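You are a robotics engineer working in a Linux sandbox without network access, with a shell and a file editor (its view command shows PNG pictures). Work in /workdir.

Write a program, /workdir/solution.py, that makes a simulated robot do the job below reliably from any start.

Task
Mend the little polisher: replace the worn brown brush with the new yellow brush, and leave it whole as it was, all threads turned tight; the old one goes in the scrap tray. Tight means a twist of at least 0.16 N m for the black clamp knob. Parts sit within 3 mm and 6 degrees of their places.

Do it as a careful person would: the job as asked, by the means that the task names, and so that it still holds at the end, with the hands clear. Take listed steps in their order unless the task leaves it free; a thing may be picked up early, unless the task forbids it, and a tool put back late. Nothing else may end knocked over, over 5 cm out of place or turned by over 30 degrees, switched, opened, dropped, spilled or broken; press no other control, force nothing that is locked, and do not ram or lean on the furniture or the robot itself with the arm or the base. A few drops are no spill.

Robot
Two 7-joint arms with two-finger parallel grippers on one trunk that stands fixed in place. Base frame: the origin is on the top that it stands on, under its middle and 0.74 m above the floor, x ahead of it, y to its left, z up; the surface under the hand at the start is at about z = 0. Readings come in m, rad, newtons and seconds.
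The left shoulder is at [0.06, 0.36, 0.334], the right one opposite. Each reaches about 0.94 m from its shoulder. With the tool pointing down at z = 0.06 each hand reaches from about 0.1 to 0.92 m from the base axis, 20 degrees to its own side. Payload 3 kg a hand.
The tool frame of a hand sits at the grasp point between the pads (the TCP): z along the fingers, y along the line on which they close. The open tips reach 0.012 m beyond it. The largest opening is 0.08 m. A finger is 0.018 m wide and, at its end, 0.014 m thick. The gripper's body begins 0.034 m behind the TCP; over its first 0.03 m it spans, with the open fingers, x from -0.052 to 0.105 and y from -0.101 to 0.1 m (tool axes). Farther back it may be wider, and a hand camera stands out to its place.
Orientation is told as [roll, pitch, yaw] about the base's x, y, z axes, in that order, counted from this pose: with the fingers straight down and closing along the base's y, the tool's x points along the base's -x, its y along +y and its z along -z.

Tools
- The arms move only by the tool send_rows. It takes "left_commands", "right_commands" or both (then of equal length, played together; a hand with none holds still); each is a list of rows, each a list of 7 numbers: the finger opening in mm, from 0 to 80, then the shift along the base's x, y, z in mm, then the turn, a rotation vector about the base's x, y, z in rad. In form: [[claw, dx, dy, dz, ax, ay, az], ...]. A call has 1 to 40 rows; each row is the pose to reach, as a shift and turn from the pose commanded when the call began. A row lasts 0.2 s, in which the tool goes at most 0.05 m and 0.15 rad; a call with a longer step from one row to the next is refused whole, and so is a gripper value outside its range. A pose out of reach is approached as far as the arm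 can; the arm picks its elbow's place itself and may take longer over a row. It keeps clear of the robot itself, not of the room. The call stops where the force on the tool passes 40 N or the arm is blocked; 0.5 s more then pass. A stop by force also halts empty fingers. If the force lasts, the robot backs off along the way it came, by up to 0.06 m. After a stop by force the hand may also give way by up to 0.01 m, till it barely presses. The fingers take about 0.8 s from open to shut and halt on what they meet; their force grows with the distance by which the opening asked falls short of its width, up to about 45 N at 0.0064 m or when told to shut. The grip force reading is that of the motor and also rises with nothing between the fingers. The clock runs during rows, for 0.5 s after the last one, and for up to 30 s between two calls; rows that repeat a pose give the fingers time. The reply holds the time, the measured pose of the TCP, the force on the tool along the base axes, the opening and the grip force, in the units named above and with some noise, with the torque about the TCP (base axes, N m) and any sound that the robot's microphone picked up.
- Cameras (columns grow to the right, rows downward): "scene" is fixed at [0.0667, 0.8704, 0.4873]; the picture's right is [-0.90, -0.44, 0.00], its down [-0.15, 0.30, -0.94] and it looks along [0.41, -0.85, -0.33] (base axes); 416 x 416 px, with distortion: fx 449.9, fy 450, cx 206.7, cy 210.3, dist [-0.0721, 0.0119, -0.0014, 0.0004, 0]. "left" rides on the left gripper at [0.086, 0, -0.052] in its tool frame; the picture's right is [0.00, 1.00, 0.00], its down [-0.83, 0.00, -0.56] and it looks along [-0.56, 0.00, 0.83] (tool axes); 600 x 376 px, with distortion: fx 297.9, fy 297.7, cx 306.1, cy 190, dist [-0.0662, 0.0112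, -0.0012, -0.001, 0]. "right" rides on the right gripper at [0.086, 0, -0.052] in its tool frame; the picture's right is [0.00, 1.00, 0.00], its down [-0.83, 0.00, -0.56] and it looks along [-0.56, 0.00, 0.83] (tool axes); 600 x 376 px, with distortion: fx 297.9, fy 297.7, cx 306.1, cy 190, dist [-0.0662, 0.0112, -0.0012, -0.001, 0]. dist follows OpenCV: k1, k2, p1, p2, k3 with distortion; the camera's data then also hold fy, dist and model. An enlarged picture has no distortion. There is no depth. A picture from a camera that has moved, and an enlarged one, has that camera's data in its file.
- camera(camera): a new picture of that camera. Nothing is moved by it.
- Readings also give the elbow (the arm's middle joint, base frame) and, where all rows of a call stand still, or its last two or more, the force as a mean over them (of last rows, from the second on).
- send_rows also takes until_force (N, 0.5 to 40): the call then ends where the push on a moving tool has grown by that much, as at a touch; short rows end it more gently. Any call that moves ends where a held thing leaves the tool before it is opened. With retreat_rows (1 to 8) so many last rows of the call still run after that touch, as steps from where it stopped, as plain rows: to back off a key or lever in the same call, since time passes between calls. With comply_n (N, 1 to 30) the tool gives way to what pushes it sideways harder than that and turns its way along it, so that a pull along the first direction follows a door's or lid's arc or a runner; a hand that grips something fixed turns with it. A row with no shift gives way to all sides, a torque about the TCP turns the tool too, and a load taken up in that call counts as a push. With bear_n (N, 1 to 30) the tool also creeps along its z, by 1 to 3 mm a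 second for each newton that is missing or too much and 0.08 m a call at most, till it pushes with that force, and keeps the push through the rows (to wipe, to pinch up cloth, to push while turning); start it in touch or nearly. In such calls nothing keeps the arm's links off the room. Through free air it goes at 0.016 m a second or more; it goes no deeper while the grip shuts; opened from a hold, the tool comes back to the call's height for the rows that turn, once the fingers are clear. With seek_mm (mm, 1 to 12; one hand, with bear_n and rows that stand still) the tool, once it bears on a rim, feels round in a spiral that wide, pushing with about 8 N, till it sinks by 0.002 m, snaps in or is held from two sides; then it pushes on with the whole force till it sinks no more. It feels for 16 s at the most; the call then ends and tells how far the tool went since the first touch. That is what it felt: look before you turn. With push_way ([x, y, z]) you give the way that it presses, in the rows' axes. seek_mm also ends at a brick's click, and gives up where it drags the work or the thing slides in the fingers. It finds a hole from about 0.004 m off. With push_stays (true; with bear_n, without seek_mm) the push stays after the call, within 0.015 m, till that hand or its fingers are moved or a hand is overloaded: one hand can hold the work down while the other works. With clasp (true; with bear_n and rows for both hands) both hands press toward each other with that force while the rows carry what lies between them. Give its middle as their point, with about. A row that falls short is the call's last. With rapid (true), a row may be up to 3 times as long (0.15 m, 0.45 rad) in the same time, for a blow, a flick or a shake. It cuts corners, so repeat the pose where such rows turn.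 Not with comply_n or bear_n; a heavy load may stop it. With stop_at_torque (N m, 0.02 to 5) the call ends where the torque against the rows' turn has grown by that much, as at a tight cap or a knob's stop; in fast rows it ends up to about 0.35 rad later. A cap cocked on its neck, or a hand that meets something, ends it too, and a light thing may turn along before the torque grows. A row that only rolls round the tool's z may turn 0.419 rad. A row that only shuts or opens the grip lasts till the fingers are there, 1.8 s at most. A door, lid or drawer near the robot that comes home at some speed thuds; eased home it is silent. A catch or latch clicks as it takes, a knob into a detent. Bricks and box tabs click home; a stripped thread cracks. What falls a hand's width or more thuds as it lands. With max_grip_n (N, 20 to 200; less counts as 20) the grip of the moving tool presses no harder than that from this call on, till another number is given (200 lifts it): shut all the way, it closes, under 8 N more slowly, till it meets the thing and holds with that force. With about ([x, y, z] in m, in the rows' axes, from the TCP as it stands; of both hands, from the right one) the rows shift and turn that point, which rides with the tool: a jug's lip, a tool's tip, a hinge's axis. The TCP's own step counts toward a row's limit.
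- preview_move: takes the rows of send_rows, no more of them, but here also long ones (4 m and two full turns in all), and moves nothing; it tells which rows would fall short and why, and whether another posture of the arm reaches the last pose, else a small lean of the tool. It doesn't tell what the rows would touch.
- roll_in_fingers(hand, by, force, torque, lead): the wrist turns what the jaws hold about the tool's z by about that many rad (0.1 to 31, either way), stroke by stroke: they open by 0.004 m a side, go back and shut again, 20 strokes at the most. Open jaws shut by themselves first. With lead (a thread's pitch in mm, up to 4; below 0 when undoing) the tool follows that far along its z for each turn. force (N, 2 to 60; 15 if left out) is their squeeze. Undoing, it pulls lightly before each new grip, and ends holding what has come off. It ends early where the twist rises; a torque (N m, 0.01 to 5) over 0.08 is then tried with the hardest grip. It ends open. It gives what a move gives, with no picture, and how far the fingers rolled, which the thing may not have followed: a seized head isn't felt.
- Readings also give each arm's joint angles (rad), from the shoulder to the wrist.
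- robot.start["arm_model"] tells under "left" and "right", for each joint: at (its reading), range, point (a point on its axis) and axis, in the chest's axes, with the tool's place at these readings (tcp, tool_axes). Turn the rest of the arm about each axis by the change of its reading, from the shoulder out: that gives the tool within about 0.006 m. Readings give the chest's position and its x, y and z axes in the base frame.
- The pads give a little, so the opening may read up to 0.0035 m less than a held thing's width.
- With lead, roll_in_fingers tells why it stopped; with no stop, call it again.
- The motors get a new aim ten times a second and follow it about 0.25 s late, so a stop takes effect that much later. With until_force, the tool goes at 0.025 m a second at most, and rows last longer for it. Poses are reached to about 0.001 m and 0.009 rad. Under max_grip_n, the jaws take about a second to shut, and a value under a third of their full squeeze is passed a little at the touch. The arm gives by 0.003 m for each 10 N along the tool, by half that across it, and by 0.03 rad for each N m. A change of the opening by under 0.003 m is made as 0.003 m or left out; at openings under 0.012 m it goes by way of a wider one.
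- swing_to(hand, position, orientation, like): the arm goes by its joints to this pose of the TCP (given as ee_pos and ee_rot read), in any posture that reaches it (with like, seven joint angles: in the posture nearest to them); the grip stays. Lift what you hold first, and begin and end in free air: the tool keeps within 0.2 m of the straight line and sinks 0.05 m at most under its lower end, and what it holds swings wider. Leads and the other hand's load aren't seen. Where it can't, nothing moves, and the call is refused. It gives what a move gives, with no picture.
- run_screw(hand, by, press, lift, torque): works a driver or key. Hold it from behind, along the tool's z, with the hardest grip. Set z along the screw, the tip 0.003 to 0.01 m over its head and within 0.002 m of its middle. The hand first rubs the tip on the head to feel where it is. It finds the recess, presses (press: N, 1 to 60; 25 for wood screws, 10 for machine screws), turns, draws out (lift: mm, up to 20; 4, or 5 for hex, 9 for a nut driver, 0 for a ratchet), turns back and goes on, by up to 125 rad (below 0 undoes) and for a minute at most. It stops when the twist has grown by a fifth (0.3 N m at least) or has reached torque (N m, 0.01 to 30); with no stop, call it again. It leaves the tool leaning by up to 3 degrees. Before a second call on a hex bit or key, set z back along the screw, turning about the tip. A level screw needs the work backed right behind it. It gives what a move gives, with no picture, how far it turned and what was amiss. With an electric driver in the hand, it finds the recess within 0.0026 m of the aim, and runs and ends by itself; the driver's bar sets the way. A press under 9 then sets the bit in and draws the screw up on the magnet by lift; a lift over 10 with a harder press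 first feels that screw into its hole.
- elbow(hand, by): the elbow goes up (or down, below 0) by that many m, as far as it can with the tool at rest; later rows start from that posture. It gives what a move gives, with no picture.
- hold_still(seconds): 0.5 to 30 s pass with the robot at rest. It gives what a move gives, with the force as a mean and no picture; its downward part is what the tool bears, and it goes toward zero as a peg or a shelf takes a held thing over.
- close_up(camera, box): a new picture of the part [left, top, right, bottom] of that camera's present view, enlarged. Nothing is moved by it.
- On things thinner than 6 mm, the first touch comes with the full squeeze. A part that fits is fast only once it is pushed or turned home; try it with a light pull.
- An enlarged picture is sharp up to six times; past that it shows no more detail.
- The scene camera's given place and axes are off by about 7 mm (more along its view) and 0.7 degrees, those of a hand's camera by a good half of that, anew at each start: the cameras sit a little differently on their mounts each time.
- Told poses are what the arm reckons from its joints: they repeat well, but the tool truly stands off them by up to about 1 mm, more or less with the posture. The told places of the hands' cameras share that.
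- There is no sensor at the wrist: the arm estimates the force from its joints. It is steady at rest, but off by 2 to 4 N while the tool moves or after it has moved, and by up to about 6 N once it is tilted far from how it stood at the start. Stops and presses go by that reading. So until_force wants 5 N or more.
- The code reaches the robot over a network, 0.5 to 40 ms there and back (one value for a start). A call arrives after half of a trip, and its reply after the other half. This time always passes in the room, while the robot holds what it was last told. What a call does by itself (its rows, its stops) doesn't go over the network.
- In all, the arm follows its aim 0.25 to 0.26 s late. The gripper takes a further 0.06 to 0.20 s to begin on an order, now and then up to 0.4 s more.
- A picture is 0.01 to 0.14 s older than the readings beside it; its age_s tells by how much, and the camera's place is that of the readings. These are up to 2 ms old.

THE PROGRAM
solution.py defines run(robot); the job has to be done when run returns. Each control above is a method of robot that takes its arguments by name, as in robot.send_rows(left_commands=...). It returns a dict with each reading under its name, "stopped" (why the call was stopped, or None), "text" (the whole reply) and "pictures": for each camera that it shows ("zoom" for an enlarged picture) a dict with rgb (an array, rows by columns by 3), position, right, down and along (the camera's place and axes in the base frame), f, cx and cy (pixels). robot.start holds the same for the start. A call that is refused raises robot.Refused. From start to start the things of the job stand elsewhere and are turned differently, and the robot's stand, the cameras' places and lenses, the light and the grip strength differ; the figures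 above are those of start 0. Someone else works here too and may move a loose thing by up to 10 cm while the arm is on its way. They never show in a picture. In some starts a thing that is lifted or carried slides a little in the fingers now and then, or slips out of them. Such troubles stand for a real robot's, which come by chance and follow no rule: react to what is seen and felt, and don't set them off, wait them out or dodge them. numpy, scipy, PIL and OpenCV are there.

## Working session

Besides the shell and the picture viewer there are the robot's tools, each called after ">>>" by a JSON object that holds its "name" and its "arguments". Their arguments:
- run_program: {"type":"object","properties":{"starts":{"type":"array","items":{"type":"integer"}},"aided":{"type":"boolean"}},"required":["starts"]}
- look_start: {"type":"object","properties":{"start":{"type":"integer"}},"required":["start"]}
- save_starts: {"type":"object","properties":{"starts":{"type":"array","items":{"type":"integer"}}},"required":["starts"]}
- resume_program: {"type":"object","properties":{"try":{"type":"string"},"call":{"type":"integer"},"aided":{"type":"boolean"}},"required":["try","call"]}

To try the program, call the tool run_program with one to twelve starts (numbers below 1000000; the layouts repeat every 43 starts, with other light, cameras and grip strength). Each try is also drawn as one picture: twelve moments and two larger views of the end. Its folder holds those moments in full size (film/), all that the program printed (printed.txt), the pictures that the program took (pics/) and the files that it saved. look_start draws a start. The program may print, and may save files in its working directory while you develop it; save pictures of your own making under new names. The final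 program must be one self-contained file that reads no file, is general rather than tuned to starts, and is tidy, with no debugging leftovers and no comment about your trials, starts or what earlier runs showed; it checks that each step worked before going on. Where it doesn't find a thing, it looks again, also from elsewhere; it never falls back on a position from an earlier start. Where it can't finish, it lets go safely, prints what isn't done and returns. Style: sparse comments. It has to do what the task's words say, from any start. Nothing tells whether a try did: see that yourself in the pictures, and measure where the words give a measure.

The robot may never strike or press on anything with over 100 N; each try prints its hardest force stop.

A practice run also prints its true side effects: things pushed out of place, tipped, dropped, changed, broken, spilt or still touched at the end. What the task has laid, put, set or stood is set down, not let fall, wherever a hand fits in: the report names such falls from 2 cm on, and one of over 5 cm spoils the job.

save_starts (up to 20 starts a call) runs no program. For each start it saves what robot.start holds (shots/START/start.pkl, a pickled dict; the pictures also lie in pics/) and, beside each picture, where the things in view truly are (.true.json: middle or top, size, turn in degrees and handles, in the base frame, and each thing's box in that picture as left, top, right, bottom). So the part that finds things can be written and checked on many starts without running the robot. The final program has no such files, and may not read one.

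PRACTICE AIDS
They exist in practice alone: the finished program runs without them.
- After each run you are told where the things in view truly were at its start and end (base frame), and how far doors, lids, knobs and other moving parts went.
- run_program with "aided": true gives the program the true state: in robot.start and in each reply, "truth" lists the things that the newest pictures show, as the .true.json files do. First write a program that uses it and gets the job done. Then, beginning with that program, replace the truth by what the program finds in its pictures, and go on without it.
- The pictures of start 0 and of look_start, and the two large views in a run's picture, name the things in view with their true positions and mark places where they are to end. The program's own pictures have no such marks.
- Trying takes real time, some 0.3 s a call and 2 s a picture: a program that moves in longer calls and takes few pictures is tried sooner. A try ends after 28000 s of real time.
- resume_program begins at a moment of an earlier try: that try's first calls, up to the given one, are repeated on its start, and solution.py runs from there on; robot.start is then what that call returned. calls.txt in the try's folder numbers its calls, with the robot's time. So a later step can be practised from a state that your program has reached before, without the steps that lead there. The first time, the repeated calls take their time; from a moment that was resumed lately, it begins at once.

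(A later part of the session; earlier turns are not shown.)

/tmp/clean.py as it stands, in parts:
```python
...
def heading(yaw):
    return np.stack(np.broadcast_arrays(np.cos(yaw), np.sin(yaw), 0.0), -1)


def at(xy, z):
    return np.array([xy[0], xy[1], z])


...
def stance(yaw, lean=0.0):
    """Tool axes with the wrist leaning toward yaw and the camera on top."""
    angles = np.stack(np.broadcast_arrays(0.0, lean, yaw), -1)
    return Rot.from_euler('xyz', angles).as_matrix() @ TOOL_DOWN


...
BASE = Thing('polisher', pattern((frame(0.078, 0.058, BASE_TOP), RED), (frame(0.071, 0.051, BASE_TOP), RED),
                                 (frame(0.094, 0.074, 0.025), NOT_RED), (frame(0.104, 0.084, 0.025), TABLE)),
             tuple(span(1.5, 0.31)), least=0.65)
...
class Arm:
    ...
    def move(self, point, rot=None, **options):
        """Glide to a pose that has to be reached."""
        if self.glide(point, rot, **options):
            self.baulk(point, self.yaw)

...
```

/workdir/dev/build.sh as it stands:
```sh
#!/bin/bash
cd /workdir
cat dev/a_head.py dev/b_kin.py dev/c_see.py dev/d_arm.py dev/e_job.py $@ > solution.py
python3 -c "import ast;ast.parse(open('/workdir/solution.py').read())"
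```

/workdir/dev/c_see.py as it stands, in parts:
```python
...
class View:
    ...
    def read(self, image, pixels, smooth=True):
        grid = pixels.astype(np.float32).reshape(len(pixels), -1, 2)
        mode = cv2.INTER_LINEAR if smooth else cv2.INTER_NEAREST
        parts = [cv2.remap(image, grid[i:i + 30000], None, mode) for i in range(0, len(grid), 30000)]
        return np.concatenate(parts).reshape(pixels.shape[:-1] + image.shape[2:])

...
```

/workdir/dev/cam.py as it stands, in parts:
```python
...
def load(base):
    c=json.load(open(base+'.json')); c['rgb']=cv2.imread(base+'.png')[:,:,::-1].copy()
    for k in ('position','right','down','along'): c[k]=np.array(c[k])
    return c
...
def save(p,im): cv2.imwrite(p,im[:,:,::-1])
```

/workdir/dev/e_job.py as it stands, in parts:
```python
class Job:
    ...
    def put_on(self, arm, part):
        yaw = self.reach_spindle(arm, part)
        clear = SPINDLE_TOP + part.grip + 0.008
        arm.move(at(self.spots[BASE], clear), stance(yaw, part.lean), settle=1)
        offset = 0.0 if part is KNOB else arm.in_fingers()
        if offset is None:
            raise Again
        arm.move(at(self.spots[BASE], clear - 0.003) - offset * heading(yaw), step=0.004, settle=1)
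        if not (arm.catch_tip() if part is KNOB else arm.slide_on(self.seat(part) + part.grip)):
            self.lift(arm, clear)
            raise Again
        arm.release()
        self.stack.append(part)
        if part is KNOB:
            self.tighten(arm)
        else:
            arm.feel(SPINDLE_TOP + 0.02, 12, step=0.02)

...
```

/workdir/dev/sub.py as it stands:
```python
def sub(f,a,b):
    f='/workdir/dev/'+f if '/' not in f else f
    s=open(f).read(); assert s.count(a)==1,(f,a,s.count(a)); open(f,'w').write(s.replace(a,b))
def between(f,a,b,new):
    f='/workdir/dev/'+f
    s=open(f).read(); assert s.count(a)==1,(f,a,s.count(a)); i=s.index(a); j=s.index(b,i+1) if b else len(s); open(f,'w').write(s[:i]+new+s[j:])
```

View /tmp/m.png

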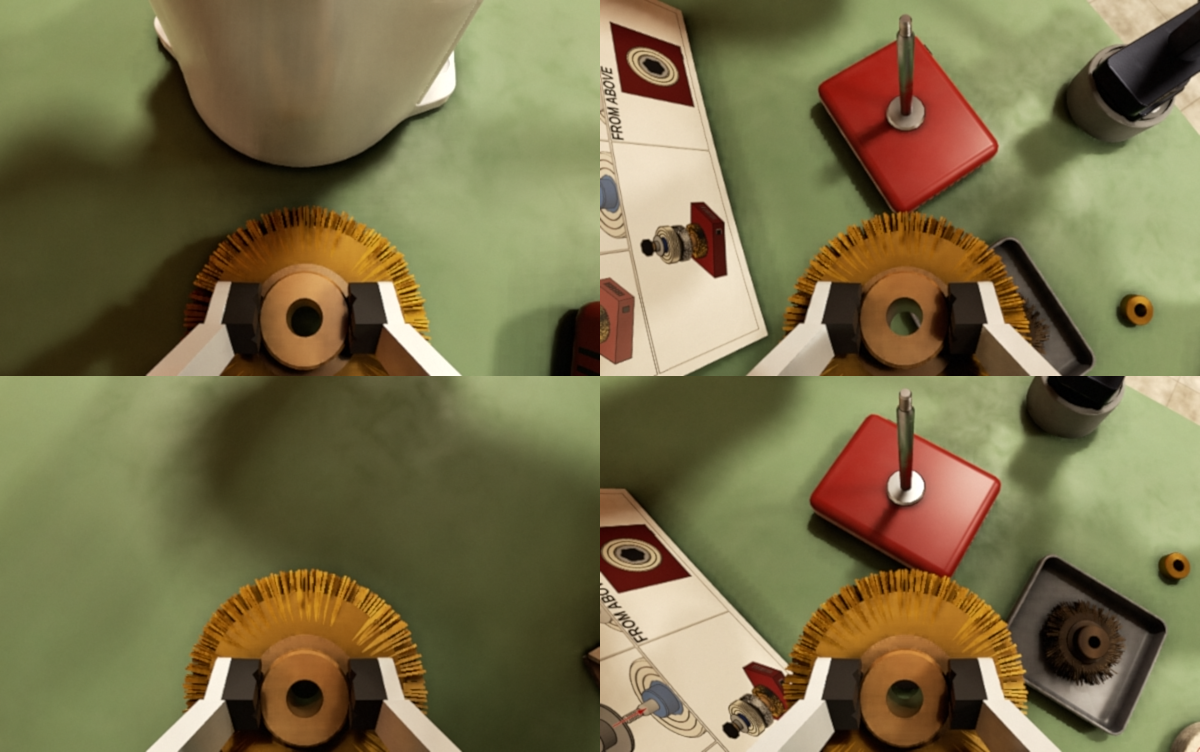

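```bash
cd /workdir; python3 - <<'E'
exec(open('dev/sub.py').read())
sub('dev/e_job.py', "arm.move(at(self.spots[BASE], clear), stance(yaw, part.lean), settle=1)",
    "arm.move(at(self.spots[BASE], clear + 0.025), stance(yaw, part.lean), step=0.02, settle=1)")
sub('dev/e_job.py', "arm.move(at(self.spots[BASE], clear - 0.003) - offset * heading(yaw), step=0.004, settle=1)",
    "arm.move(at(self.spots[BASE], clear - 0.003) - offset * heading(yaw), step=0.005, settle=1)")
E
grep -n "def put_on" -A 16 dev/e_job.py; cat dev/c_see.py
```

```text
477:    def put_on(self, arm, part):
478-        yaw = self.reach_spindle(arm, part)
479-        clear = SPINDLE_TOP + part.grip + 0.008
480-        arm.move(at(self.spots[BASE], clear + 0.025), stance(yaw, part.lean), step=0.02, settle=1)
481-        offset = 0.0 if part is KNOB else arm.in_fingers()
482-        if offset is None:
483-            raise Again
484-        arm.move(at(self.spots[BASE], clear - 0.003) - offset * heading(yaw), step=0.005, settle=1)
485-        if not (arm.catch_tip() if part is KNOB else arm.slide_on(self.seat(part) + part.grip)):
486-            self.lift(arm, clear)
487-            raise Again
488-        arm.release()
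489-        self.stack.append(part)
490-        if part is KNOB:
491-            self.tighten(arm)
492-        else:
493-            arm.feel(SPINDLE_TOP + 0.02, 12, step=0.02)
def colours(rgb):
    """One bit for each class of colour that a pixel belongs to."""
    r, g, b = np.moveaxis(cv2.GaussianBlur(rgb, (0, 0), 1.0) + 4, -1, 0)
    warm, cool = np.log(r / g), np.log(b / g)
    warmest = np.interp(r, [40, 100], [0.36, 0.2])
    table = (warm < -0.42 * cool - 0.09) & (warm < warmest) & (cool < -0.12)
    gold = (cool < -0.85) & (warm >= warmest) & (warm < 0.85)
    red = (cool > -0.85) & (warm > 0.75)
    blue = cool > 0.4
    plain = ~(table | gold | red | blue)
    dark = plain & (r < 60)
    classes = {TABLE: table, RED: red, NOT_RED: ~red, GROUND: table | red, GOLD: gold, BLUE: blue, PLAIN: plain,
               BROWN: plain & (warm > 0.2), DARK: dark, LIGHT: ~dark & ~table}
    return sum(mask.astype(np.uint16) << bit for bit, mask in classes.items())


class View:
    """A picture of a hand's camera, placed by the hand's own pose and the camera's mount."""

    def __init__(self, picture, pos, rot, mount):
        self.picture = picture
        self.place(pos, rot, mount)
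        self.rgb = picture['rgb'].astype(np.float32)
        self.colours = colours(self.rgb)
        self.tone = np.sqrt(self.rgb + 4)
        self.clear = np.ones(self.rgb.shape[:2], np.uint8)

    def place(self, pos, rot, mount):
        self.pos, self.rot = pos, rot
        self.eye = pos + rot @ mount[:3]
        self.axes = rot @ Rot.from_rotvec(mount[3:]).as_matrix()

    def pixels(self, points):
        lens = self.picture
        x, y, z = np.moveaxis((points - self.eye) @ self.axes, -1, 0)
        z = np.maximum(z, 1e-3)
        x, y = np.clip(x / z, -1.5, 1.5), np.clip(y / z, -1.5, 1.5)
        k1, k2, p1, p2, k3 = lens.get('dist', np.zeros(5))
        s = x * x + y * y
        gain = 1 + s * (k1 + s * (k2 + s * k3))
        u = x * gain + 2 * p1 * x * y + p2 * (s + 2 * x * x)
        v = y * gain + 2 * p2 * x * y + p1 * (s + 2 * y * y)
        return np.stack([lens['cx'] + lens['f'] * u, lens['cy'] + lens.get('fy', lens['f']) * v], -1)

    def hide(self, corners):
        """Leave out what lies behind a convex body, given in the tool frame."""
        hull = cv2.convexHull(self.pixels(self.pos + corners @ self.rot.T).round().astype(np.int32))
        cv2.fillConvexPoly(self.clear, hull, 0)
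        self.colours *= self.clear

    def read(self, image, pixels, smooth=True):
        grid = pixels.astype(np.float32).reshape(len(pixels), -1, 2)
        mode = cv2.INTER_LINEAR if smooth else cv2.INTER_NEAREST
        parts = [cv2.remap(image, grid[i:i + 30000], None, mode) for i in range(0, len(grid), 30000)]
        return np.concatenate(parts).reshape(pixels.shape[:-1] + image.shape[2:])

    def shows(self, pixels):
        inner = np.pad(self.clear[3:-3, 3:-3], 3)
        return self.read(inner, pixels, smooth=False) > 0

    def across(self, points, tangents):
        pixels = self.pixels(points)
        along = self.pixels(points + 1e-4 * tangents) - pixels
        return pixels, along[..., ::-1] * [1, -1] / (np.linalg.norm(along, axis=-1, keepdims=True) + 1e-9)

    def marks(self, points, tangents, reach):
        """The strongest edge across each point: its pixel, its normal, and whether there is one."""
        pixels, normals = self.across(points, tangents)
        steps = span(reach + 2, 0.25)
        profile = self.read(self.rgb, pixels[:, None] + steps[:, None] * normals[:, None])
        slope = np.linalg.norm(ndimage.gaussian_filter1d(profile, 2.5, 1, order=1, mode='nearest'), axis=2)
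        slope *= 2 / np.sqrt(profile.mean((1, 2)) + 4)[:, None]
        rows, peak = np.arange(len(pixels)), slope[:, 8:-8].argmax(1) + 8
        before, top, after = (slope[rows, peak + k] for k in (-1, 0, 1))
        shift = steps[peak] + 0.125 * (before - after) / np.minimum(before - 2 * top + after, -1e-6)
        sharp = (top > 0.25) & (top >= before) & (top >= after) & self.shows(pixels)
        return pixels + np.where(sharp, shift, 0)[:, None] * normals, normals, sharp


def votes(views, thing, spots, z):
    """For each view and spot (x, y, yaw): the share of a thing's looks that is in view, and the share that matches."""
    points, bits = thing.looks
    cos, sin = np.cos(spots[:, 2:]), np.sin(spots[:, 2:])
    world = np.stack(np.broadcast_arrays(spots[:, :1] + cos * points[:, 0] - sin * points[:, 1],
                                         spots[:, 1:2] + sin * points[:, 0] + cos * points[:, 1],
                                         z + points[:, 2]), -1)
    found = np.array([view.read(view.colours, view.pixels(world), smooth=False) for view in views])
    return (found > 0).mean(2), (found & bits > 0).mean(2)


def search(views, thing, middle, reach, z=0.0, taken=()):
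    """The spot (x, y, yaw) within reach of the middle where a thing's looks fit best; None if they fit nowhere."""
    step = min(0.015, 0.2 * np.abs(thing.looks[0][:, :2]).max())
    turn = np.ptp(thing.yaws[:2])
    spots = lattice(middle[0] + span(reach[0], step), middle[1] + span(reach[1], step), thing.yaws)
    for _ in range(3):
        seen, right = np.concatenate([votes(views, thing, chunk, z)
                                      for chunk in np.array_split(spots, len(spots) // 5000 + 1)], 2)
        score = np.linalg.norm(np.maximum(right - 0.5 * seen, 0) / np.sqrt(seen + 0.3), 4, axis=0)
        score *= distance(taken, spots * [1, 1, 0]) > 0.005
        first = score.argmax()
        near = (np.abs(spots - spots[first]) <= [0.02, 0.02, 0.2]).all(1)
        best = np.average(spots, 0, near * np.exp((score - score[first]) / 0.01))
        step, turn = step / 2.5, turn / 2.5
        spots = best + lattice(step * np.arange(-4, 5), step * np.arange(-4, 5), np.unique(turn * np.arange(-2, 3)))
    seen, right = seen[:, first], right[:, first]
    return best if score[first] > 0 and np.any((right >= thing.least * seen) & (seen >= thing.shown)) else None


def snap(edges, start, spread):
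    """Adjust parameters till the edges that they give lie on the pictures' edges.

    Returns the parameters and, for each set of edges, the share of it that was met.
    """
    free = spread > 0

    def full(values):
        params = start.copy()
        params[free] += values * spread[free]
        return params

    def misses(values):
        return [((view.pixels(points) - marks) * normals).sum(1)[sharp & open_]
                for (view, points, _, _), (marks, normals, sharp, open_) in zip(edges(full(values)), found)]

    values = np.zeros(free.sum())
    for reach in (2.5, 1.5, 1.0):
        found = [(*view.marks(points, tangents, reach), open_ & view.shows(view.pixels(points)))
                 for view, points, tangents, open_ in edges(full(values))]
        values = optimize.least_squares(lambda v: np.concatenate(misses(v) + [0.4 * v]), values,
                                        loss='cauchy', f_scale=0.3 * reach, max_nfev=20).x
    shares = [(np.abs(miss) < 0.6).sum() / max(marks[3].sum(), 30) for miss, marks in zip(misses(values), found)]
    return full(values), shares


def outline(part, held=False):
    """Points and tangents of a part's rims, from where the TCP grips it."""
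    rims = part.rims + (((BORE, 0.0),) if held else ())
    points = np.concatenate([circle(radius, z - part.grip, 48) for radius, z in rims])
    angles = np.arctan2(points[:, 1], points[:, 0])
    return (points + part.lobe * np.cos(6 * angles)[:, None] * heading(angles),
            heading(angles + np.pi / 2) - 6 * part.lobe / part.radius * np.sin(6 * angles)[:, None] * heading(angles))


def in_sight(part, points, eye):
    """Which rim points the part's own higher faces leave open to the eye."""
    inner = np.hypot(points[:, 0], points[:, 1]) < BORE + 1e-5
    open_ = np.ones(len(points), bool)
    for radius, z in part.rims:
        rise = z - part.grip - points[:, 2]
        ray = points + (eye - points) * (rise / (eye[2] - points[:, 2]))[:, None]
        out = np.hypot(ray[:, 0], ray[:, 1])
        open_ &= (rise < 0.002) | np.where(inner, out < BORE, out > radius + 0.0005)
    return open_


def rims(view, part, centre, axes, held=False):
    points, tangents = outline(part, held)
    return view, centre + points @ axes.T, tangents @ axes.T, in_sight(part, points, (view.eye - centre) @ axes)


def fit(view, part, centre, spread, axes=np.eye(3), held=False):
    """Shift and turn, within spread and in these axes, that lay a part's rims on the picture, and the share met."""
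    spread = np.array(spread, float)
    trials = lattice(*(span(half, step) for half, step in zip(spread, (7e-4, 7e-4, 15e-4, 0.1, 0.1, 0.15))))
    points, tangents = outline(part, held)
    open_ = in_sight(part, points, (view.eye - centre) @ axes)
    turns = (axes @ Rot.from_rotvec(trials[:, 3:]).as_matrix()).transpose(0, 2, 1)
    pixels, normals = view.across(centre + (trials[:, :3] @ axes.T)[:, None] + points[open_] @ turns,
                                  tangents[open_] @ turns)
    contrast = view.read(view.tone, pixels + 0.8 * normals) - view.read(view.tone, pixels - 0.8 * normals)
    score = np.tanh(np.linalg.norm(contrast, axis=2) / 2) * view.shows(pixels)

    def edges(p):
        return [rims(view, part, centre + axes @ p[:3], axes @ Rot.from_rotvec(p[3:]).as_matrix(), held)]

    params, (share,) = snap(edges, trials[score.mean(1).argmax()], spread)
    return params, share


def fit_lying(view, part, spot, floor):
    return fit(view, part, at(spot, floor + part.grip), (0.007, 0.007, 0, 0, 0, 0.53 if part.lobe else 0))


def pad_edges(view):
    """Where the black pads of the open fingers meet the white."""
    shares = np.linspace(0, 1, 16)[:, None]
    points = np.r_[[0.00974, 0.0489, -0.004] + shares * [0, 0, 0.011],
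                   [0.005, 0.0471, -0.00674] - shares * [0.012, 0, 0]]
    points = np.r_[points, points * [1, -1, 1]]
    tangents = np.tile(np.repeat([[0, 0, 1.0], [1.0, 0, 0]], 16, 0), (2, 1))
    return view, view.pos + points @ view.rot.T, tangents @ view.rot.T, np.ones(64, bool)


def mount_by_pads(view, mount):
    """The camera's place on the hand, from the open fingers in its picture."""
    _, points, _, _ = pad_edges(view)
    outward = 0.0008 * np.repeat([1, -1], 32)[:, None] * view.rot[:, 1]
    shifts = lattice(span(0.013, 0.001), span(0.013, 0.001), span(0.021, 0.0015)) @ view.axes.T
    moved = points[::2] - shifts[:, None]
    light = np.log(view.tone.mean(2))
    step = view.read(light, view.pixels(moved + outward[::2])) - view.read(light, view.pixels(moved - outward[::2]))
    score = np.tanh(2 * step).reshape(-1, 4, 8).mean(2)
    shift = shifts[(score.min(1) + score.mean(1)).argmax()] @ view.rot

    def edges(p):
        view.place(view.pos, view.rot, p)
        return [pad_edges(view)]

    mount, (share,) = snap(edges, mount + np.r_[shift, 0, 0, 0], np.repeat([0.005, 0.004], 3))
    return mount, share


def mount_by_part(views, mount, part, centre):
    """The camera's mount from views of the open fingers and of one part at several heights."""
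    def edges(p):
        for view in views:
            view.place(view.pos, view.rot, p[:6])
        return [rims(view, part, at(p[6:], centre[2]), np.eye(3)) for view in views] + [pad_edges(v) for v in views]

    # A turn about the pads brings the views' first estimates together.
    seen = []
    for view in views:
        view.place(view.pos, view.rot, mount)
        seen.append(view.pixels(centre + fit(view, part, centre, (0.009, 0.009, 0, 0, 0, 0))[0][:3]))
    pads = views[0].pixels(pad_edges(views[0])[1])

    def misses(p):
        edges(p)
        apart = [view.pixels(at(p[6:], centre[2])) - pixel for view, pixel in zip(views, seen)]
        return np.r_[np.ravel(apart), 0.2 * np.ravel(views[0].pixels(pad_edges(views[0])[1]) - pads)]

    params = optimize.least_squares(misses, np.r_[mount, centre[:2]], x_scale=0.001).x
    params, shares = snap(edges, params, np.repeat([0.005, 0.015, 0.01], [3, 3, 2]))
    edges(params)
    return params[:6], params[6:], min(shares[:len(views)])
```

```bash
cd /workdir; dev/build.sh; cp solution.py /tmp/clean.py; mkdir -p dev/bak5; cp dev/[a-e]_*.py dev/bak5/; awk 'length>120' solution.py; python3 -m pyflakes solution.py 2>&1 | head; timeout 560 python3 dev/fake.py "[0]" 2>&1 | tail -8
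```

```text
python3.13: No module named pyflakes
30 0 ok | relay spacer [0.3 0. ] lean 0.4 1
{'rows': 42195, 'rest': 105, 'ok': 43, 'swing': 46}
```

>>> {"name": "run_program", "arguments": {"starts": [21506,21509,21510,21514,21516,21520,21525,21533,21537,21538,21539,21542]}}

```text
start 21506: the program ran to its end; ended at 880 s after 440 calls; force stops 0; side effects: none; picture: runs/067_start21506/film.png
truly, at the start (base frame, m): little polisher middle [0.224, -0.098, 0.085], turned -89.0 degrees; new yellow brush middle [0.196, -0.321, 0.015], turned 80.0 degrees; black shine brush middle [0.224, -0.098, 0.102], turned -89.0 degrees; cream buffing wheel middle [0.224, -0.098, 0.131], turned -89.0 degrees; steel flange middle [0.224, -0.098, 0.152], turned -89.0 degrees; black clamp knob middle [0.224, -0.098, 0.169], turned -89.0 degrees; worn brown brush middle [0.224, -0.098, 0.061], turned -89.0 degrees; scrap tray top [0.26, 0.135, 0.004], turned -90.0 degrees; polisher leaflet middle [0.519, -0.207, 0.133], turned -100.0 degrees; waterproofing spray can middle [0.71, 0.43, 0.095], turned -90.0 degrees
truly, at the end (base frame, m): little polisher middle [0.224, -0.098, 0.085], turned -89.0 degrees; new yellow brush middle [0.224, -0.098, 0.061], turned 130.0 degrees; black shine brush middle [0.224, -0.098, 0.102], turned 35.0 degrees; cream buffing wheel middle [0.224, -0.098, 0.131], turned -9.0 degrees; steel flange middle [0.224, -0.098, 0.152], turned 72.0 degrees; black clamp knob middle [0.224, -0.098, 0.169], turned -150.0 degrees; worn brown brush middle [0.259, 0.136, 0.019], turned -161.0 degrees; scrap tray top [0.26, 0.135, 0.004], turned -90.0 degrees
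The polisher is mended.

start 21509: the program ran to its end; ended at 805 s after 436 calls; force stops 0; side effects: none; picture: runs/067_start21509/film.png
truly, at the start (base frame, m): little polisher middle [0.33, -0.022, 0.085], turned -156.0 degrees; new yellow brush middle [0.281, -0.275, 0.015], turned 156.0 degrees; black shine brush middle [0.33, -0.022, 0.102], turned -156.0 degrees; cream buffing wheel middle [0.33, -0.022, 0.131], turned -156.0 degrees; steel flange middle [0.33, -0.022, 0.152], turned -156.0 degrees; black clamp knob middle [0.33, -0.022, 0.169], turned -156.0 degrees; worn brown brush middle [0.33, -0.022, 0.061], turned -156.0 degrees; scrap tray top [0.26, 0.235, 0.004], turned -90.0 degrees; polisher leaflet middle [0.602, 0.05, 0.133], turned -86.0 degrees; waterproofing spray can middle [0.71, 0.53, 0.095], turned -90.0 degrees; shoelace box middle [0.7, -0.48, 0.05], turned -97.0 degrees
truly, at the end (base frame, m): little polisher middle [0.33, -0.022, 0.085], turned -156.0 degrees; new yellow brush middle [0.33, -0.023, 0.061], turned -31.0 degrees; black shine brush middle [0.33, -0.022, 0.102], turned -151.0 degrees; cream buffing wheel middle [0.33, -0.022, 0.131], turned -178.0 degrees; steel flange middle [0.33, -0.022, 0.152], turned -161.0 degrees; black clamp knob middle [0.33, -0.022, 0.169], turned 138.0 degrees; worn brown brush middle [0.257, 0.234, 0.019], turned -40.0 degrees; scrap tray top [0.26, 0.235, 0.004], turned -90.0 degrees
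The buffing wheel has slipped from the fingers.
The polisher is mended.

start 21510: the program ran to its end; ended at 795 s after 428 calls; force stops 0; side effects: none; picture: runs/067_start21510/film.png
truly, at the start (base frame, m): little polisher middle [0.322, -0.202, 0.085], turned -91.0 degrees; new yellow brush middle [0.181, -0.456, 0.015], turned -84.0 degrees; black shine brush middle [0.322, -0.202, 0.102], turned -91.0 degrees; cream buffing wheel middle [0.322, -0.202, 0.131], turned -91.0 degrees; steel flange middle [0.322, -0.202, 0.152], turned -91.0 degrees; black clamp knob middle [0.322, -0.202, 0.169], turned -91.0 degrees; worn brown brush middle [0.322, -0.202, 0.061], turned -91.0 degrees; polisher leaflet middle [0.63, -0.064, 0.133], turned -88.0 degrees
truly, at the end (base frame, m): little polisher middle [0.322, -0.202, 0.085], turned -91.0 degrees; new yellow brush middle [0.322, -0.202, 0.061], turned -8.0 degrees; black shine brush middle [0.322, -0.202, 0.102], turned 153.0 degrees; cream buffing wheel middle [0.322, -0.202, 0.131], turned 145.0 degrees; steel flange middle [0.322, -0.202, 0.152], turned -80.0 degrees; black clamp knob middle [0.322, -0.202, 0.169], turned -170.0 degrees
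The polisher is mended.

start 21514: the program ran to its end; ended at 742 s after 417 calls; force stops 0; side effects: none; picture: runs/067_start21514/film.png
truly, at the start (base frame, m): little polisher middle [0.3, -0.092, 0.085], turned -124.0 degrees; new yellow brush middle [0.036, -0.122, 0.015], turned 178.0 degrees; black shine brush middle [0.3, -0.092, 0.102], turned -124.0 degrees; cream buffing wheel middle [0.3, -0.092, 0.131], turned -124.0 degrees; steel flange middle [0.3, -0.092, 0.152], turned -124.0 degrees; black clamp knob middle [0.3, -0.092, 0.169], turned -124.0 degrees; worn brown brush middle [0.3, -0.092, 0.061], turned -124.0 degrees; polisher leaflet middle [0.556, -0.13, 0.133], turned -89.0 degrees; waterproofing spray can middle [0.66, 0.43, 0.095], turned -90.0 degrees
truly, at the end (base frame, m): little polisher middle [0.3, -0.092, 0.085], turned -124.0 degrees; new yellow brush middle [0.3, -0.092, 0.061], turned -126.0 degrees; black shine brush middle [0.3, -0.092, 0.102], turned -130.0 degrees; cream buffing wheel middle [0.3, -0.092, 0.131], turned -129.0 degrees; steel flange middle [0.3, -0.092, 0.152], turned -118.0 degrees; black clamp knob middle [0.3, -0.092, 0.169], turned 140.0 degrees; worn brown brush middle [0.207, 0.137, 0.019], turned 147.0 degrees; scrap tray top [0.21, 0.135, 0.004], turned -90.0 degrees
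The polisher is mended.

start 21516: the program ran to its end; ended at 907 s after 545 calls; force stops 0; side effects: none; picture: runs/067_start21516/film.png
truly, at the start (base frame, m): little polisher middle [0.249, -0.143, 0.085], turned -85.0 degrees; new yellow brush middle [0.233, -0.359, 0.015], turned 33.0 degrees; black shine brush middle [0.249, -0.143, 0.102], turned -85.0 degrees; cream buffing wheel middle [0.249, -0.143, 0.131], turned -85.0 degrees; steel flange middle [0.249, -0.143, 0.152], turned -85.0 degrees; black clamp knob middle [0.249, -0.143, 0.169], turned -85.0 degrees; worn brown brush middle [0.249, -0.143, 0.061], turned -85.0 degrees; polisher leaflet middle [0.593, -0.088, 0.133], turned -83.0 degrees
truly, at the end (base frame, m): little polisher middle [0.249, -0.143, 0.085], turned -85.0 degrees; new yellow brush middle [0.25, -0.143, 0.061], turned 85.0 degrees; black shine brush middle [0.249, -0.143, 0.102], turned -90.0 degrees; cream buffing wheel middle [0.249, -0.143, 0.131], turned -87.0 degrees; steel flange middle [0.249, -0.143, 0.152], turned -28.0 degrees; black clamp knob middle [0.249, -0.143, 0.169], turned 35.0 degrees
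The polisher is mended.

start 21520: the program ran to its end; ended at 713 s after 407 calls; force stops 0; side effects: none; picture: runs/067_start21520/film.png
truly, at the start (base frame, m): little polisher middle [0.145, -0.157, 0.085], turned -103.0 degrees; new yellow brush middle [0.285, -0.359, 0.015], turned 146.0 degrees; black shine brush middle [0.145, -0.157, 0.102], turned -103.0 degrees; cream buffing wheel middle [0.145, -0.157, 0.131], turned -103.0 degrees; steel flange middle [0.145, -0.157, 0.152], turned -103.0 degrees; black clamp knob middle [0.145, -0.157, 0.169], turned -103.0 degrees; scrap tray top [0.21, 0.085, 0.004], turned -90.0 degrees; polisher leaflet middle [0.517, -0.095, 0.133], turned -91.0 degrees; shoelace box middle [0.65, -0.63, 0.05], turned -97.0 degrees
truly, at the end (base frame, m): little polisher middle [0.145, -0.157, 0.085], turned -103.0 degrees; new yellow brush middle [0.145, -0.157, 0.061], turned 121.0 degrees; black shine brush middle [0.146, -0.156, 0.102], turned -101.0 degrees; cream buffing wheel middle [0.146, -0.156, 0.131], turned -99.0 degrees; steel flange middle [0.146, -0.156, 0.152], turned -102.0 degrees; black clamp knob middle [0.145, -0.157, 0.169], turned -170.0 degrees; worn brown brush middle [0.209, 0.088, 0.019], turned 164.0 degrees; scrap tray top [0.21, 0.085, 0.004], turned -90.0 degrees
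The polisher is mended.

start 21525: the program ran to its end; ended at 868 s after 482 calls; force stops 0; side effects: none; picture: runs/067_start21525/film.png
truly, at the start (base frame, m): little polisher middle [0.352, -0.203, 0.085], turned -49.0 degrees; new yellow brush middle [0.228, -0.479, 0.015], turned -109.0 degrees; black shine brush middle [0.352, -0.204, 0.102], turned -49.0 degrees; cream buffing wheel middle [0.352, -0.204, 0.131], turned -49.0 degrees; steel flange middle [0.352, -0.204, 0.152], turned -49.0 degrees; black clamp knob middle [0.352, -0.203, 0.169], turned -49.0 degrees; worn brown brush middle [0.352, -0.204, 0.061], turned -49.0 degrees; scrap tray top [0.26, 0.035, 0.004], turned -90.0 degrees; polisher leaflet middle [0.619, -0.225, 0.133], turned -79.0 degrees
truly, at the end (base frame, m): little polisher middle [0.352, -0.204, 0.085], turned -49.0 degrees; new yellow brush middle [0.352, -0.204, 0.061], turned -45.0 degrees; black shine brush middle [0.352, -0.204, 0.102], turned -48.0 degrees; cream buffing wheel middle [0.352, -0.204, 0.131], turned -54.0 degrees; steel flange middle [0.352, -0.204, 0.152], turned -40.0 degrees; black clamp knob middle [0.352, -0.204, 0.169], turned -104.0 degrees
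The polisher is mended.

start 21533: the program ran to its end; ended at 809 s after 431 calls; force stops 0; side effects: none; picture: runs/067_start21533/film.png
truly, at the start (base frame, m): little polisher middle [0.316, 0.192, 0.085], turned -75.0 degrees; new yellow brush middle [0.183, -0.064, 0.015], turned -73.0 degrees; black shine brush middle [0.316, 0.192, 0.102], turned -75.0 degrees; cream buffing wheel middle [0.316, 0.192, 0.131], turned -75.0 degrees; steel flange middle [0.316, 0.192, 0.152], turned -75.0 degrees; black clamp knob middle [0.316, 0.192, 0.169], turned -75.0 degrees; worn brown brush middle [0.316, 0.192, 0.061], turned -75.0 degrees; scrap tray top [0.26, 0.435, 0.004], turned -90.0 degrees; polisher leaflet middle [0.632, 0.129, 0.133], turned -86.0 degrees; scrap tray middle [0.26, 0.435, 0.011], turned -90.0 degrees
truly, at the end (base frame, m): little polisher middle [0.316, 0.192, 0.085], turned -75.0 degrees; new yellow brush middle [0.315, 0.192, 0.061], turned -59.0 degrees; brass spacer middle [0.315, 0.192, 0.081], turned 24.0 degrees; black shine brush middle [0.315, 0.192, 0.102], turned -81.0 degrees; cream buffing wheel middle [0.315, 0.192, 0.131], turned -73.0 degrees; steel flange middle [0.315, 0.192, 0.152], turned -136.0 degrees; black clamp knob middle [0.316, 0.192, 0.169], turned -124.0 degrees; worn brown brush middle [0.254, 0.438, 0.019], turned -18.0 degrees; scrap tray top [0.26, 0.435, 0.004], turned -90.0 degrees
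The polisher is mended.

start 21537: the program ran to its end; ended at 940 s after 540 calls; force stops 53, the hardest at 63 N; side effects: pressed on wall workroom east with the arm or base; picture: runs/067_start21537/film.png
truly, at the start (base frame, m): little polisher middle [0.213, -0.215, 0.085], turned -146.0 degrees; new yellow brush middle [0.104, -0.509, 0.015], turned 71.0 degrees; black shine brush middle [0.213, -0.215, 0.102], turned -146.0 degrees; cream buffing wheel middle [0.213, -0.215, 0.131], turned -146.0 degrees; steel flange middle [0.213, -0.215, 0.152], turned -146.0 degrees; black clamp knob middle [0.213, -0.215, 0.169], turned -146.0 degrees; worn brown brush middle [0.213, -0.215, 0.061], turned -146.0 degrees; scrap tray top [0.16, 0.035, 0.004], turned -90.0 degrees; polisher leaflet middle [0.486, -0.246, 0.133], turned -89.0 degrees; shoelace box middle [0.6, -0.68, 0.05], turned -97.0 degrees
truly, at the end (base frame, m): little polisher middle [0.213, -0.213, 0.085], turned -144.0 degrees; new yellow brush middle [0.213, -0.213, 0.061], turned -172.0 degrees; black shine brush middle [0.213, -0.213, 0.102], turned -171.0 degrees; cream buffing wheel middle [0.213, -0.213, 0.131], turned -5.0 degrees; steel flange middle [0.213, -0.213, 0.152], turned -159.0 degrees; worn brown brush middle [0.159, 0.038, 0.036], turned 131.0 degrees; scrap tray top [0.161, 0.035, 0.004], turned -90.0 degrees
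The knob has slipped from the fingers.
Stopped: the knob can't be brought to its place. Not done: fit the knob, tighten the knob.

start 21538: the program ran to its end; ended at 786 s after 414 calls; force stops 0; side effects: none; picture: runs/067_start21538/film.png
truly, at the start (base frame, m): little polisher middle [0.371, -0.1, 0.085], turned -118.0 degrees; black shine brush middle [0.371, -0.1, 0.102], turned -118.0 degrees; cream buffing wheel middle [0.371, -0.1, 0.131], turned -118.0 degrees; steel flange middle [0.371, -0.1, 0.152], turned -118.0 degrees; black clamp knob middle [0.371, -0.1, 0.169], turned -118.0 degrees; worn brown brush middle [0.371, -0.1, 0.061], turned -118.0 degrees; scrap tray top [0.26, 0.135, 0.004], turned -90.0 degrees; polisher leaflet middle [0.61, -0.028, 0.133], turned -93.0 degrees; waterproofing spray can middle [0.71, 0.43, 0.095], turned -90.0 degrees; leather grease tin middle [0.69, 0.32, 0.018], turned -60.0 degrees
truly, at the end (base frame, m): little polisher middle [0.371, -0.1, 0.085], turned -118.0 degrees; new yellow brush middle [0.371, -0.101, 0.061], turned 28.0 degrees; black shine brush middle [0.371, -0.101, 0.102], turned -127.0 degrees; cream buffing wheel middle [0.371, -0.1, 0.131], turned -117.0 degrees; steel flange middle [0.371, -0.1, 0.152], turned -102.0 degrees; black clamp knob middle [0.371, -0.1, 0.169], turned -152.0 degrees; worn brown brush middle [0.259, 0.139, 0.019], turned 104.0 degrees; scrap tray top [0.26, 0.135, 0.004], turned -90.0 degrees
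The polisher is mended.

start 21539: the program ran to its end; ended at 830 s after 435 calls; force stops 0; side effects: none; picture: runs/067_start21539/film.png
truly, at the start (base frame, m): little polisher middle [0.316, 0.022, 0.085], turned -44.0 degrees; new yellow brush middle [0.329, -0.221, 0.015], turned 66.0 degrees; black shine brush middle [0.316, 0.022, 0.102], turned -44.0 degrees; cream buffing wheel middle [0.316, 0.022, 0.131], turned -44.0 degrees; steel flange middle [0.316, 0.022, 0.152], turned -44.0 degrees; black clamp knob middle [0.316, 0.022, 0.169], turned -44.0 degrees; worn brown brush middle [0.316, 0.022, 0.061], turned -44.0 degrees; scrap tray top [0.26, 0.235, 0.004], turned -90.0 degrees; polisher leaflet middle [0.553, -0.057, 0.133], turned -91.0 degrees; waterproofing spray can middle [0.71, 0.53, 0.095], turned -90.0 degrees
truly, at the end (base frame, m): little polisher middle [0.316, 0.022, 0.085], turned -44.0 degrees; new yellow brush middle [0.316, 0.022, 0.061], turned -8.0 degrees; cream buffing wheel middle [0.316, 0.022, 0.131], turned -41.0 degrees; steel flange middle [0.316, 0.022, 0.152], turned -39.0 degrees; worn brown brush middle [0.256, 0.236, 0.019], turned -41.0 degrees; scrap tray top [0.26, 0.235, 0.004], turned -90.0 degrees
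The knob has slipped from the fingers.
Stopped: the knob can't be brought to its place. Not done: fit the knob, tighten the knob.

start 21542: the program ran to its end; ended at 732 s after 422 calls; force stops 0; side effects: none; picture: runs/067_start21542/film.png
truly, at the start (base frame, m): little polisher middle [0.224, -0.081, 0.085], turned -109.0 degrees; black shine brush middle [0.224, -0.081, 0.102], turned -109.0 degrees; cream buffing wheel middle [0.224, -0.081, 0.131], turned -109.0 degrees; steel flange middle [0.224, -0.081, 0.152], turned -109.0 degrees; black clamp knob middle [0.224, -0.081, 0.169], turned -109.0 degrees; worn brown brush middle [0.224, -0.081, 0.061], turned -109.0 degrees; polisher leaflet middle [0.634, -0.11, 0.133], turned -92.0 degrees
truly, at the end (base frame, m): little polisher middle [0.224, -0.081, 0.085], turned -109.0 degrees; new yellow brush middle [0.224, -0.082, 0.061], turned 178.0 degrees; black shine brush middle [0.224, -0.081, 0.102], turned -49.0 degrees; cream buffing wheel middle [0.224, -0.081, 0.131], turned -67.0 degrees; steel flange middle [0.224, -0.081, 0.152], turned -55.0 degrees; black clamp knob middle [0.224, -0.081, 0.169], turned -172.0 degrees
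The polisher is mended.
```

View /workdir/runs/067_start21537/film.png

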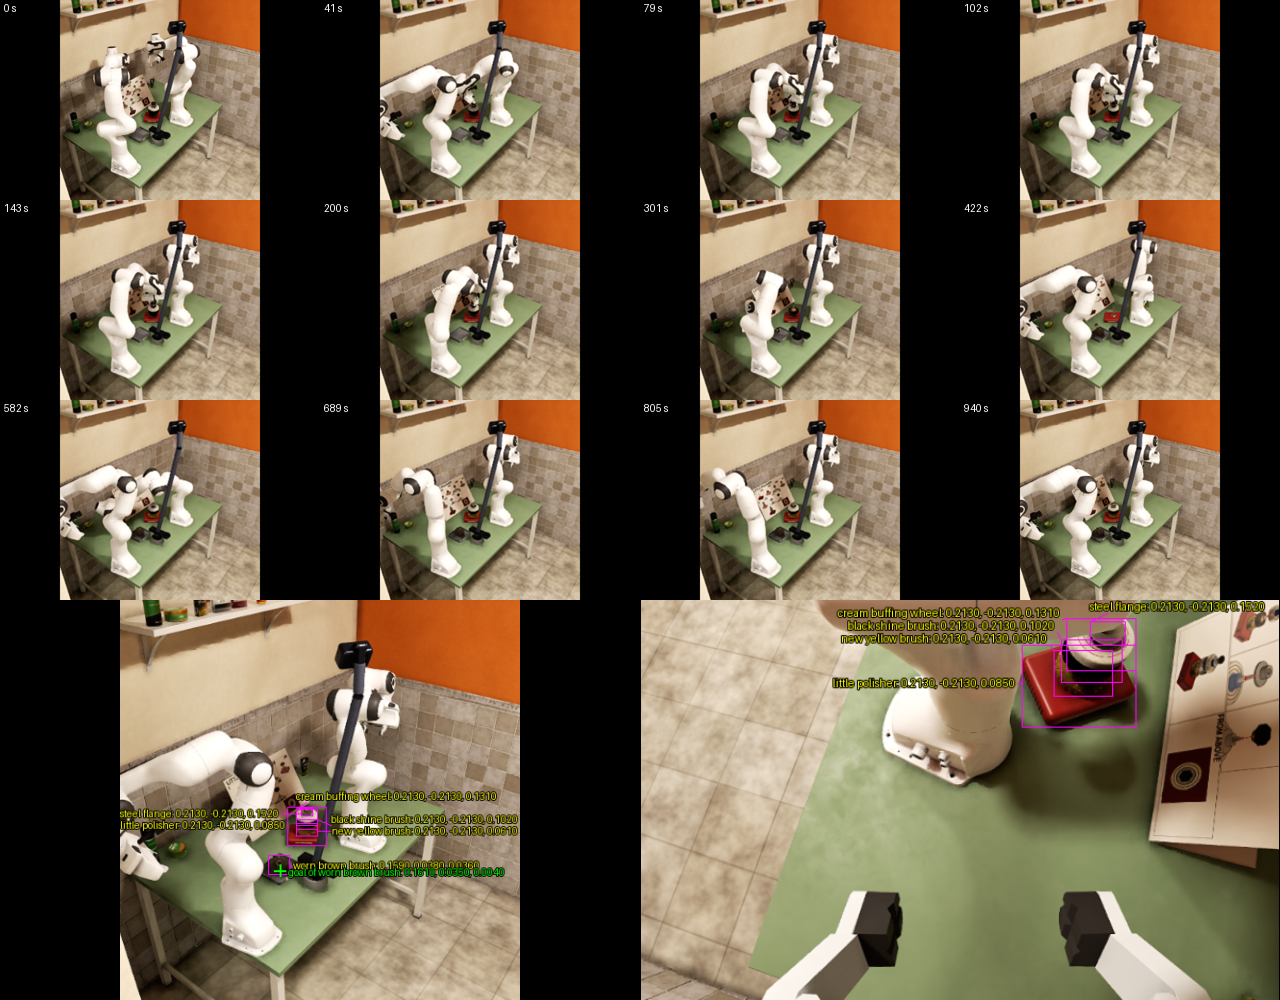

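View /workdir/runs/067_start21539/film.png

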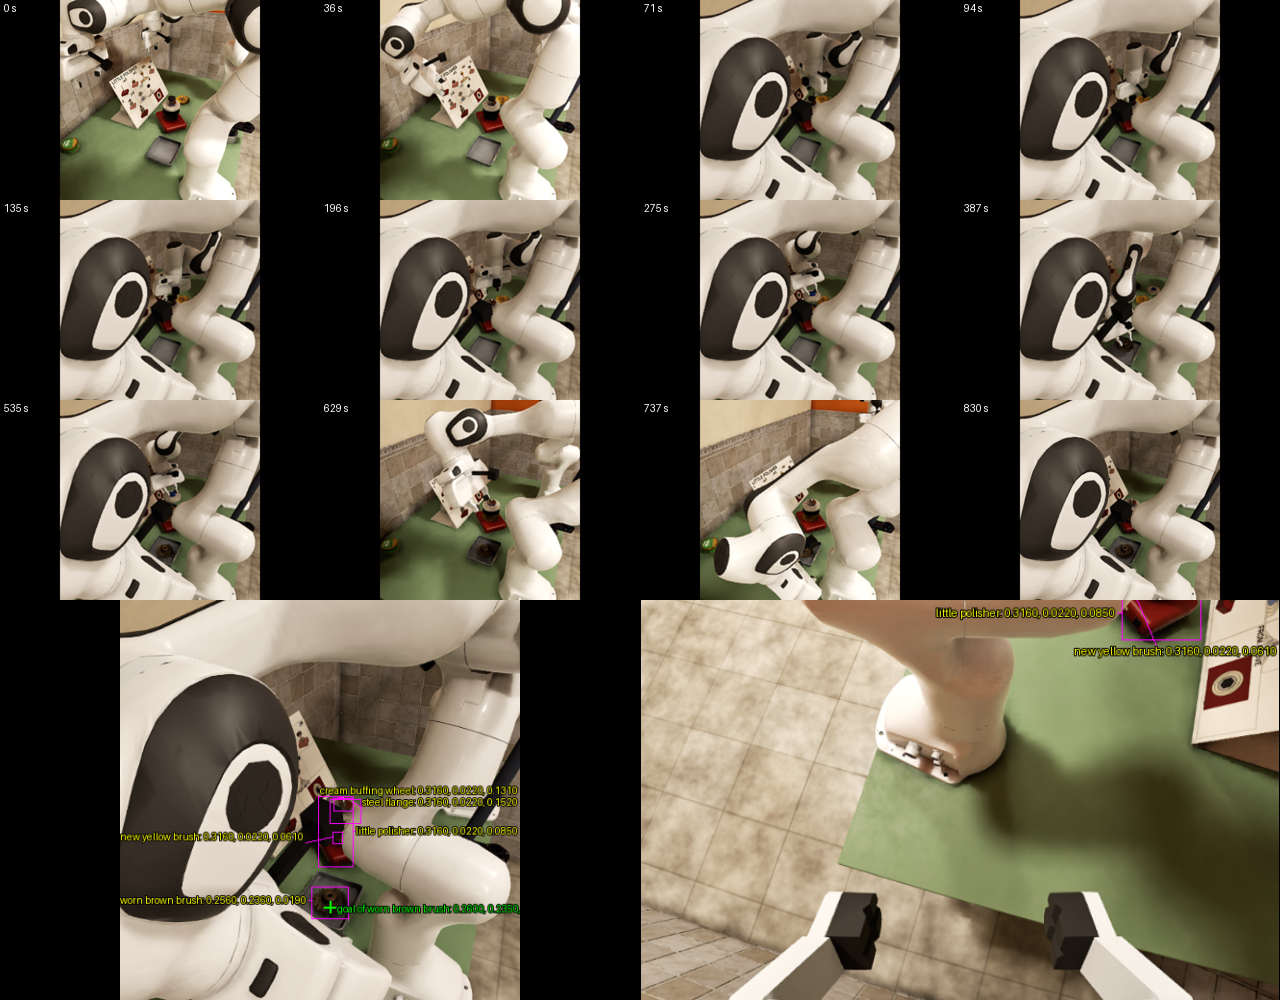

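```bash
cd /workdir; for s in 21537 21539; do d=runs/067_start$s; echo == $s; cat $d/printed.txt; ls $d/pics | grep png | tail -45 | tr '\n' ' '; echo; tail -5 $d/calls.txt; done; cat runs/067_start21537/pics/011_left.json | head -c 900
```

```text
== 21537
The knob has slipped from the fingers.
Stopped: the knob can't be brought to its place. Not done: fit the knob, tighten the knob.
302_right.png 304_right.png 310_right.png 312_right.png 314_right.png 324_right.png 326_right.png 334_right.png 336_right.png 338_right.png 343_right.png 346_right.png 348_right.png 357_right.png 359_right.png 365_right.png 368_right.png 370_right.png 378_right.png 381_right.png 386_right.png 388_right.png 390_right.png 405_left.png 407_left.png 409_left.png 414_left.png 419_left.png 423_left.png 425_left.png 427_left.png 439_left.png 450_left.png 462_left.png 473_left.png 485_left.png 496_left.png 507_left.png 519_left.png 530_left.png 542_left.png 552_left.png 563_left.png 575_left.png 586_left.png 
535 934.2 s swing_to
536 935.8 s send_rows
537 936.5 s send_rows
538 939.1 s swing_to
539 940.0 s send_rows
== 21539
The knob has slipped from the fingers.
Stopped: the knob can't be brought to its place. Not done: fit the knob, tighten the knob.
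361_right.png 375_left.png 377_left.png 379_left.png 383_left.png 385_left.png 388_left.png 391_left.png 393_left.png 396_left.png 398_left.png 400_left.png 402_left.png 404_left.png 406_left.png 409_left.png 411_left.png 413_left.png 416_left.png 419_left.png 421_left.png 423_left.png 425_left.png 429_left.png 433_left.png 435_left.png 439_left.png 441_left.png 445_left.png 447_left.png 449_left.png 452_left.png 455_left.png 457_left.png 459_left.png 461_left.png 465_left.png 469_left.png 471_left.png 474_left.png 476_left.png 479_left.png 481_left.png 484_left.png 486_left.png 
431 826.1 s send_rows
432 826.1 s camera
433 827.0 s send_rows
434 829.0 s swing_to
435 829.9 s send_rows
{"position": [0.1192, 0.5687, 0.5181], "right": [-0.9625, 0.2713, 0.0003], "down": [0.2666, 0.946, -0.1845], "along": [-0.0503, -0.1774, -0.9828], "f": 297.9, "cx": 306.1, "cy": 190.0, "fy": 297.7, "dist": [-0.0662, 0.0112, -0.0012, -0.001, 0], "model": "radial", "age_s": 0.037}
```

```bash
cd /workdir; cat > dev/pl.py <<'E'
import sys, json, glob, os, numpy as np
from PIL import Image, ImageDraw
d='runs/'+sys.argv[1]; a,b=int(sys.argv[2]),int(sys.argv[3]); cols=int(sys.argv[4]) if len(sys.argv)>4 else 3
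sc=float(sys.argv[5]) if len(sys.argv)>5 else 0.7
ims=[]
for f in sorted(glob.glob(d+'/pics/*.png')):
    n=int(os.path.basename(f)[:3])
    if a<=n<=b and 'scene' not in f:
        j=json.load(open(f[:-4]+'.json'))
        im=Image.open(f).convert('RGB'); im=im.resize((int(600*sc),int(376*sc)))
        ImageDraw.Draw(im).text((3,3),f"{os.path.basename(f)[:-4]} {np.round(j['position'],2)}",fill=(255,255,0))
        ims.append(im)
w,h=ims[0].size
M=Image.new('RGB',(w*cols,h*((len(ims)+cols-1)//cols)))
for i,im in enumerate(ims): M.paste(im,(w*(i%cols),h*(i//cols)))
M.save(sys.argv[6] if len(sys.argv)>6 else '/tmp/m.png'); print(len(ims),M.size)
E
ls runs/067_start21537/pics | grep png | head -45 | tr '\n' ' '; echo;  ls runs/067_start21539/pics | grep png | head -60 | tr '\n' ' '; python3 dev/pl.py 067_start21537 50 200 3 0.7
```

```text
000_left.png 000_right.png 000_scene.png 011_left.png 012_left.png 013_right.png 014_right.png 016_left.png 022_right.png 030_right.png 032_right.png 034_right.png 037_right.png 048_left.png 050_left.png 053_left.png 055_left.png 058_left.png 170_left.png 174_left.png 179_left.png 192_left.png 194_left.png 209_left.png 211_left.png 227_left.png 231_left.png 244_left.png 246_left.png 252_left.png 254_left.png 263_left.png 269_right.png 271_right.png 276_right.png 280_right.png 282_right.png 302_right.png 304_right.png 310_right.png 312_right.png 314_right.png 324_right.png 326_right.png 334_right.png 
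000_left.png 000_right.png 000_scene.png 011_left.png 012_left.png 013_right.png 014_right.png 017_left.png 023_right.png 031_left.png 033_left.png 036_left.png 038_left.png 046_right.png 049_right.png 051_right.png 053_right.png 057_right.png 159_right.png 162_right.png 165_right.png 168_right.png 171_right.png 186_right.png 189_right.png 204_right.png 206_right.png 220_right.png 223_right.png 237_right.png 241_right.png 246_right.png 248_right.png 257_right.png 259_right.png 261_right.png 267_right.png 270_right.png 272_right.png 282_right.png 284_right.png 289_right.png 293_right.png 295_right.png 304_right.png 306_right.png 311_right.png 315_right.png 317_right.png 326_right.png 328_right.png 333_right.png 336_right.png 338_right.png 348_right.png 350_right.png 355_right.png 359_right.png 361_right.png 375_left.png 9 (1260, 789)
```

View /tmp/m.png

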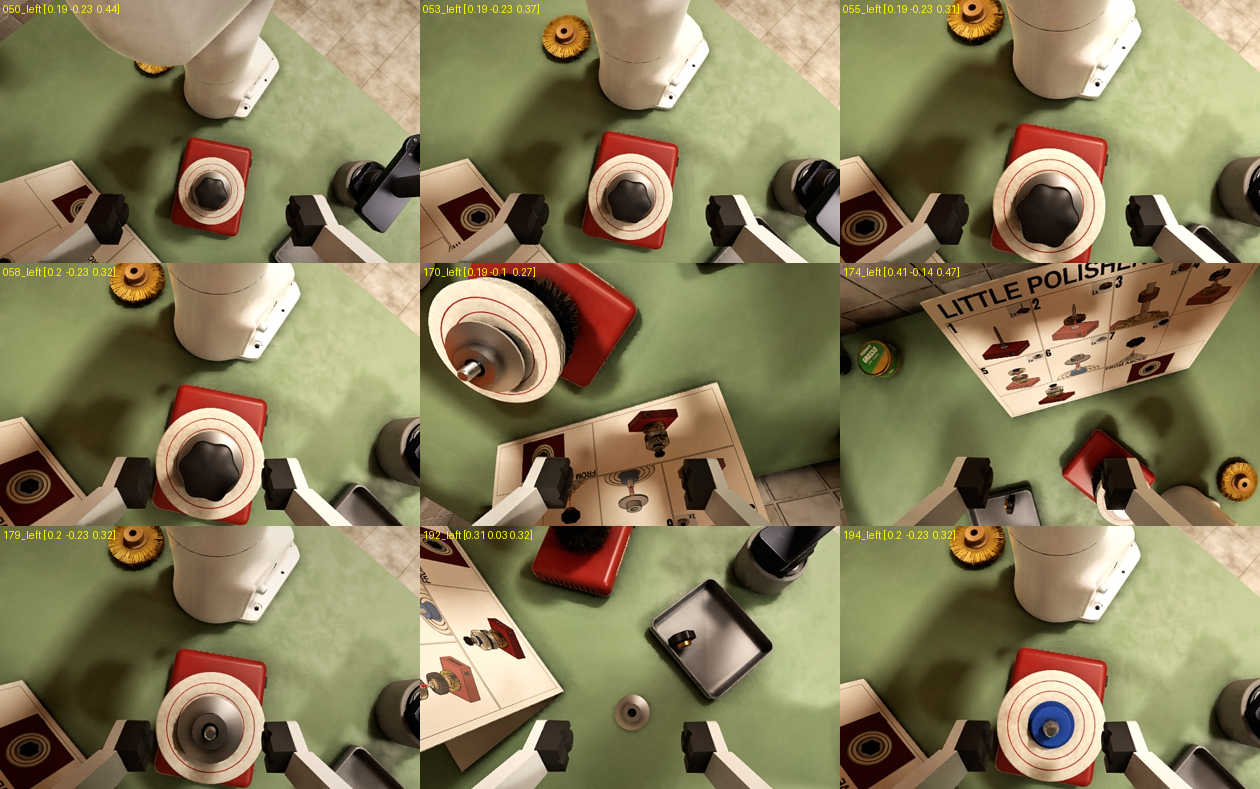

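```bash
cd /workdir; python3 dev/pl.py 067_start21539 155 225 3 0.7; python3 dev/pl.py 067_start21539 370 425 4 0.52 /tmp/m2.png
```

```text
11 (1260, 1052)
22 (1248, 1170)
```

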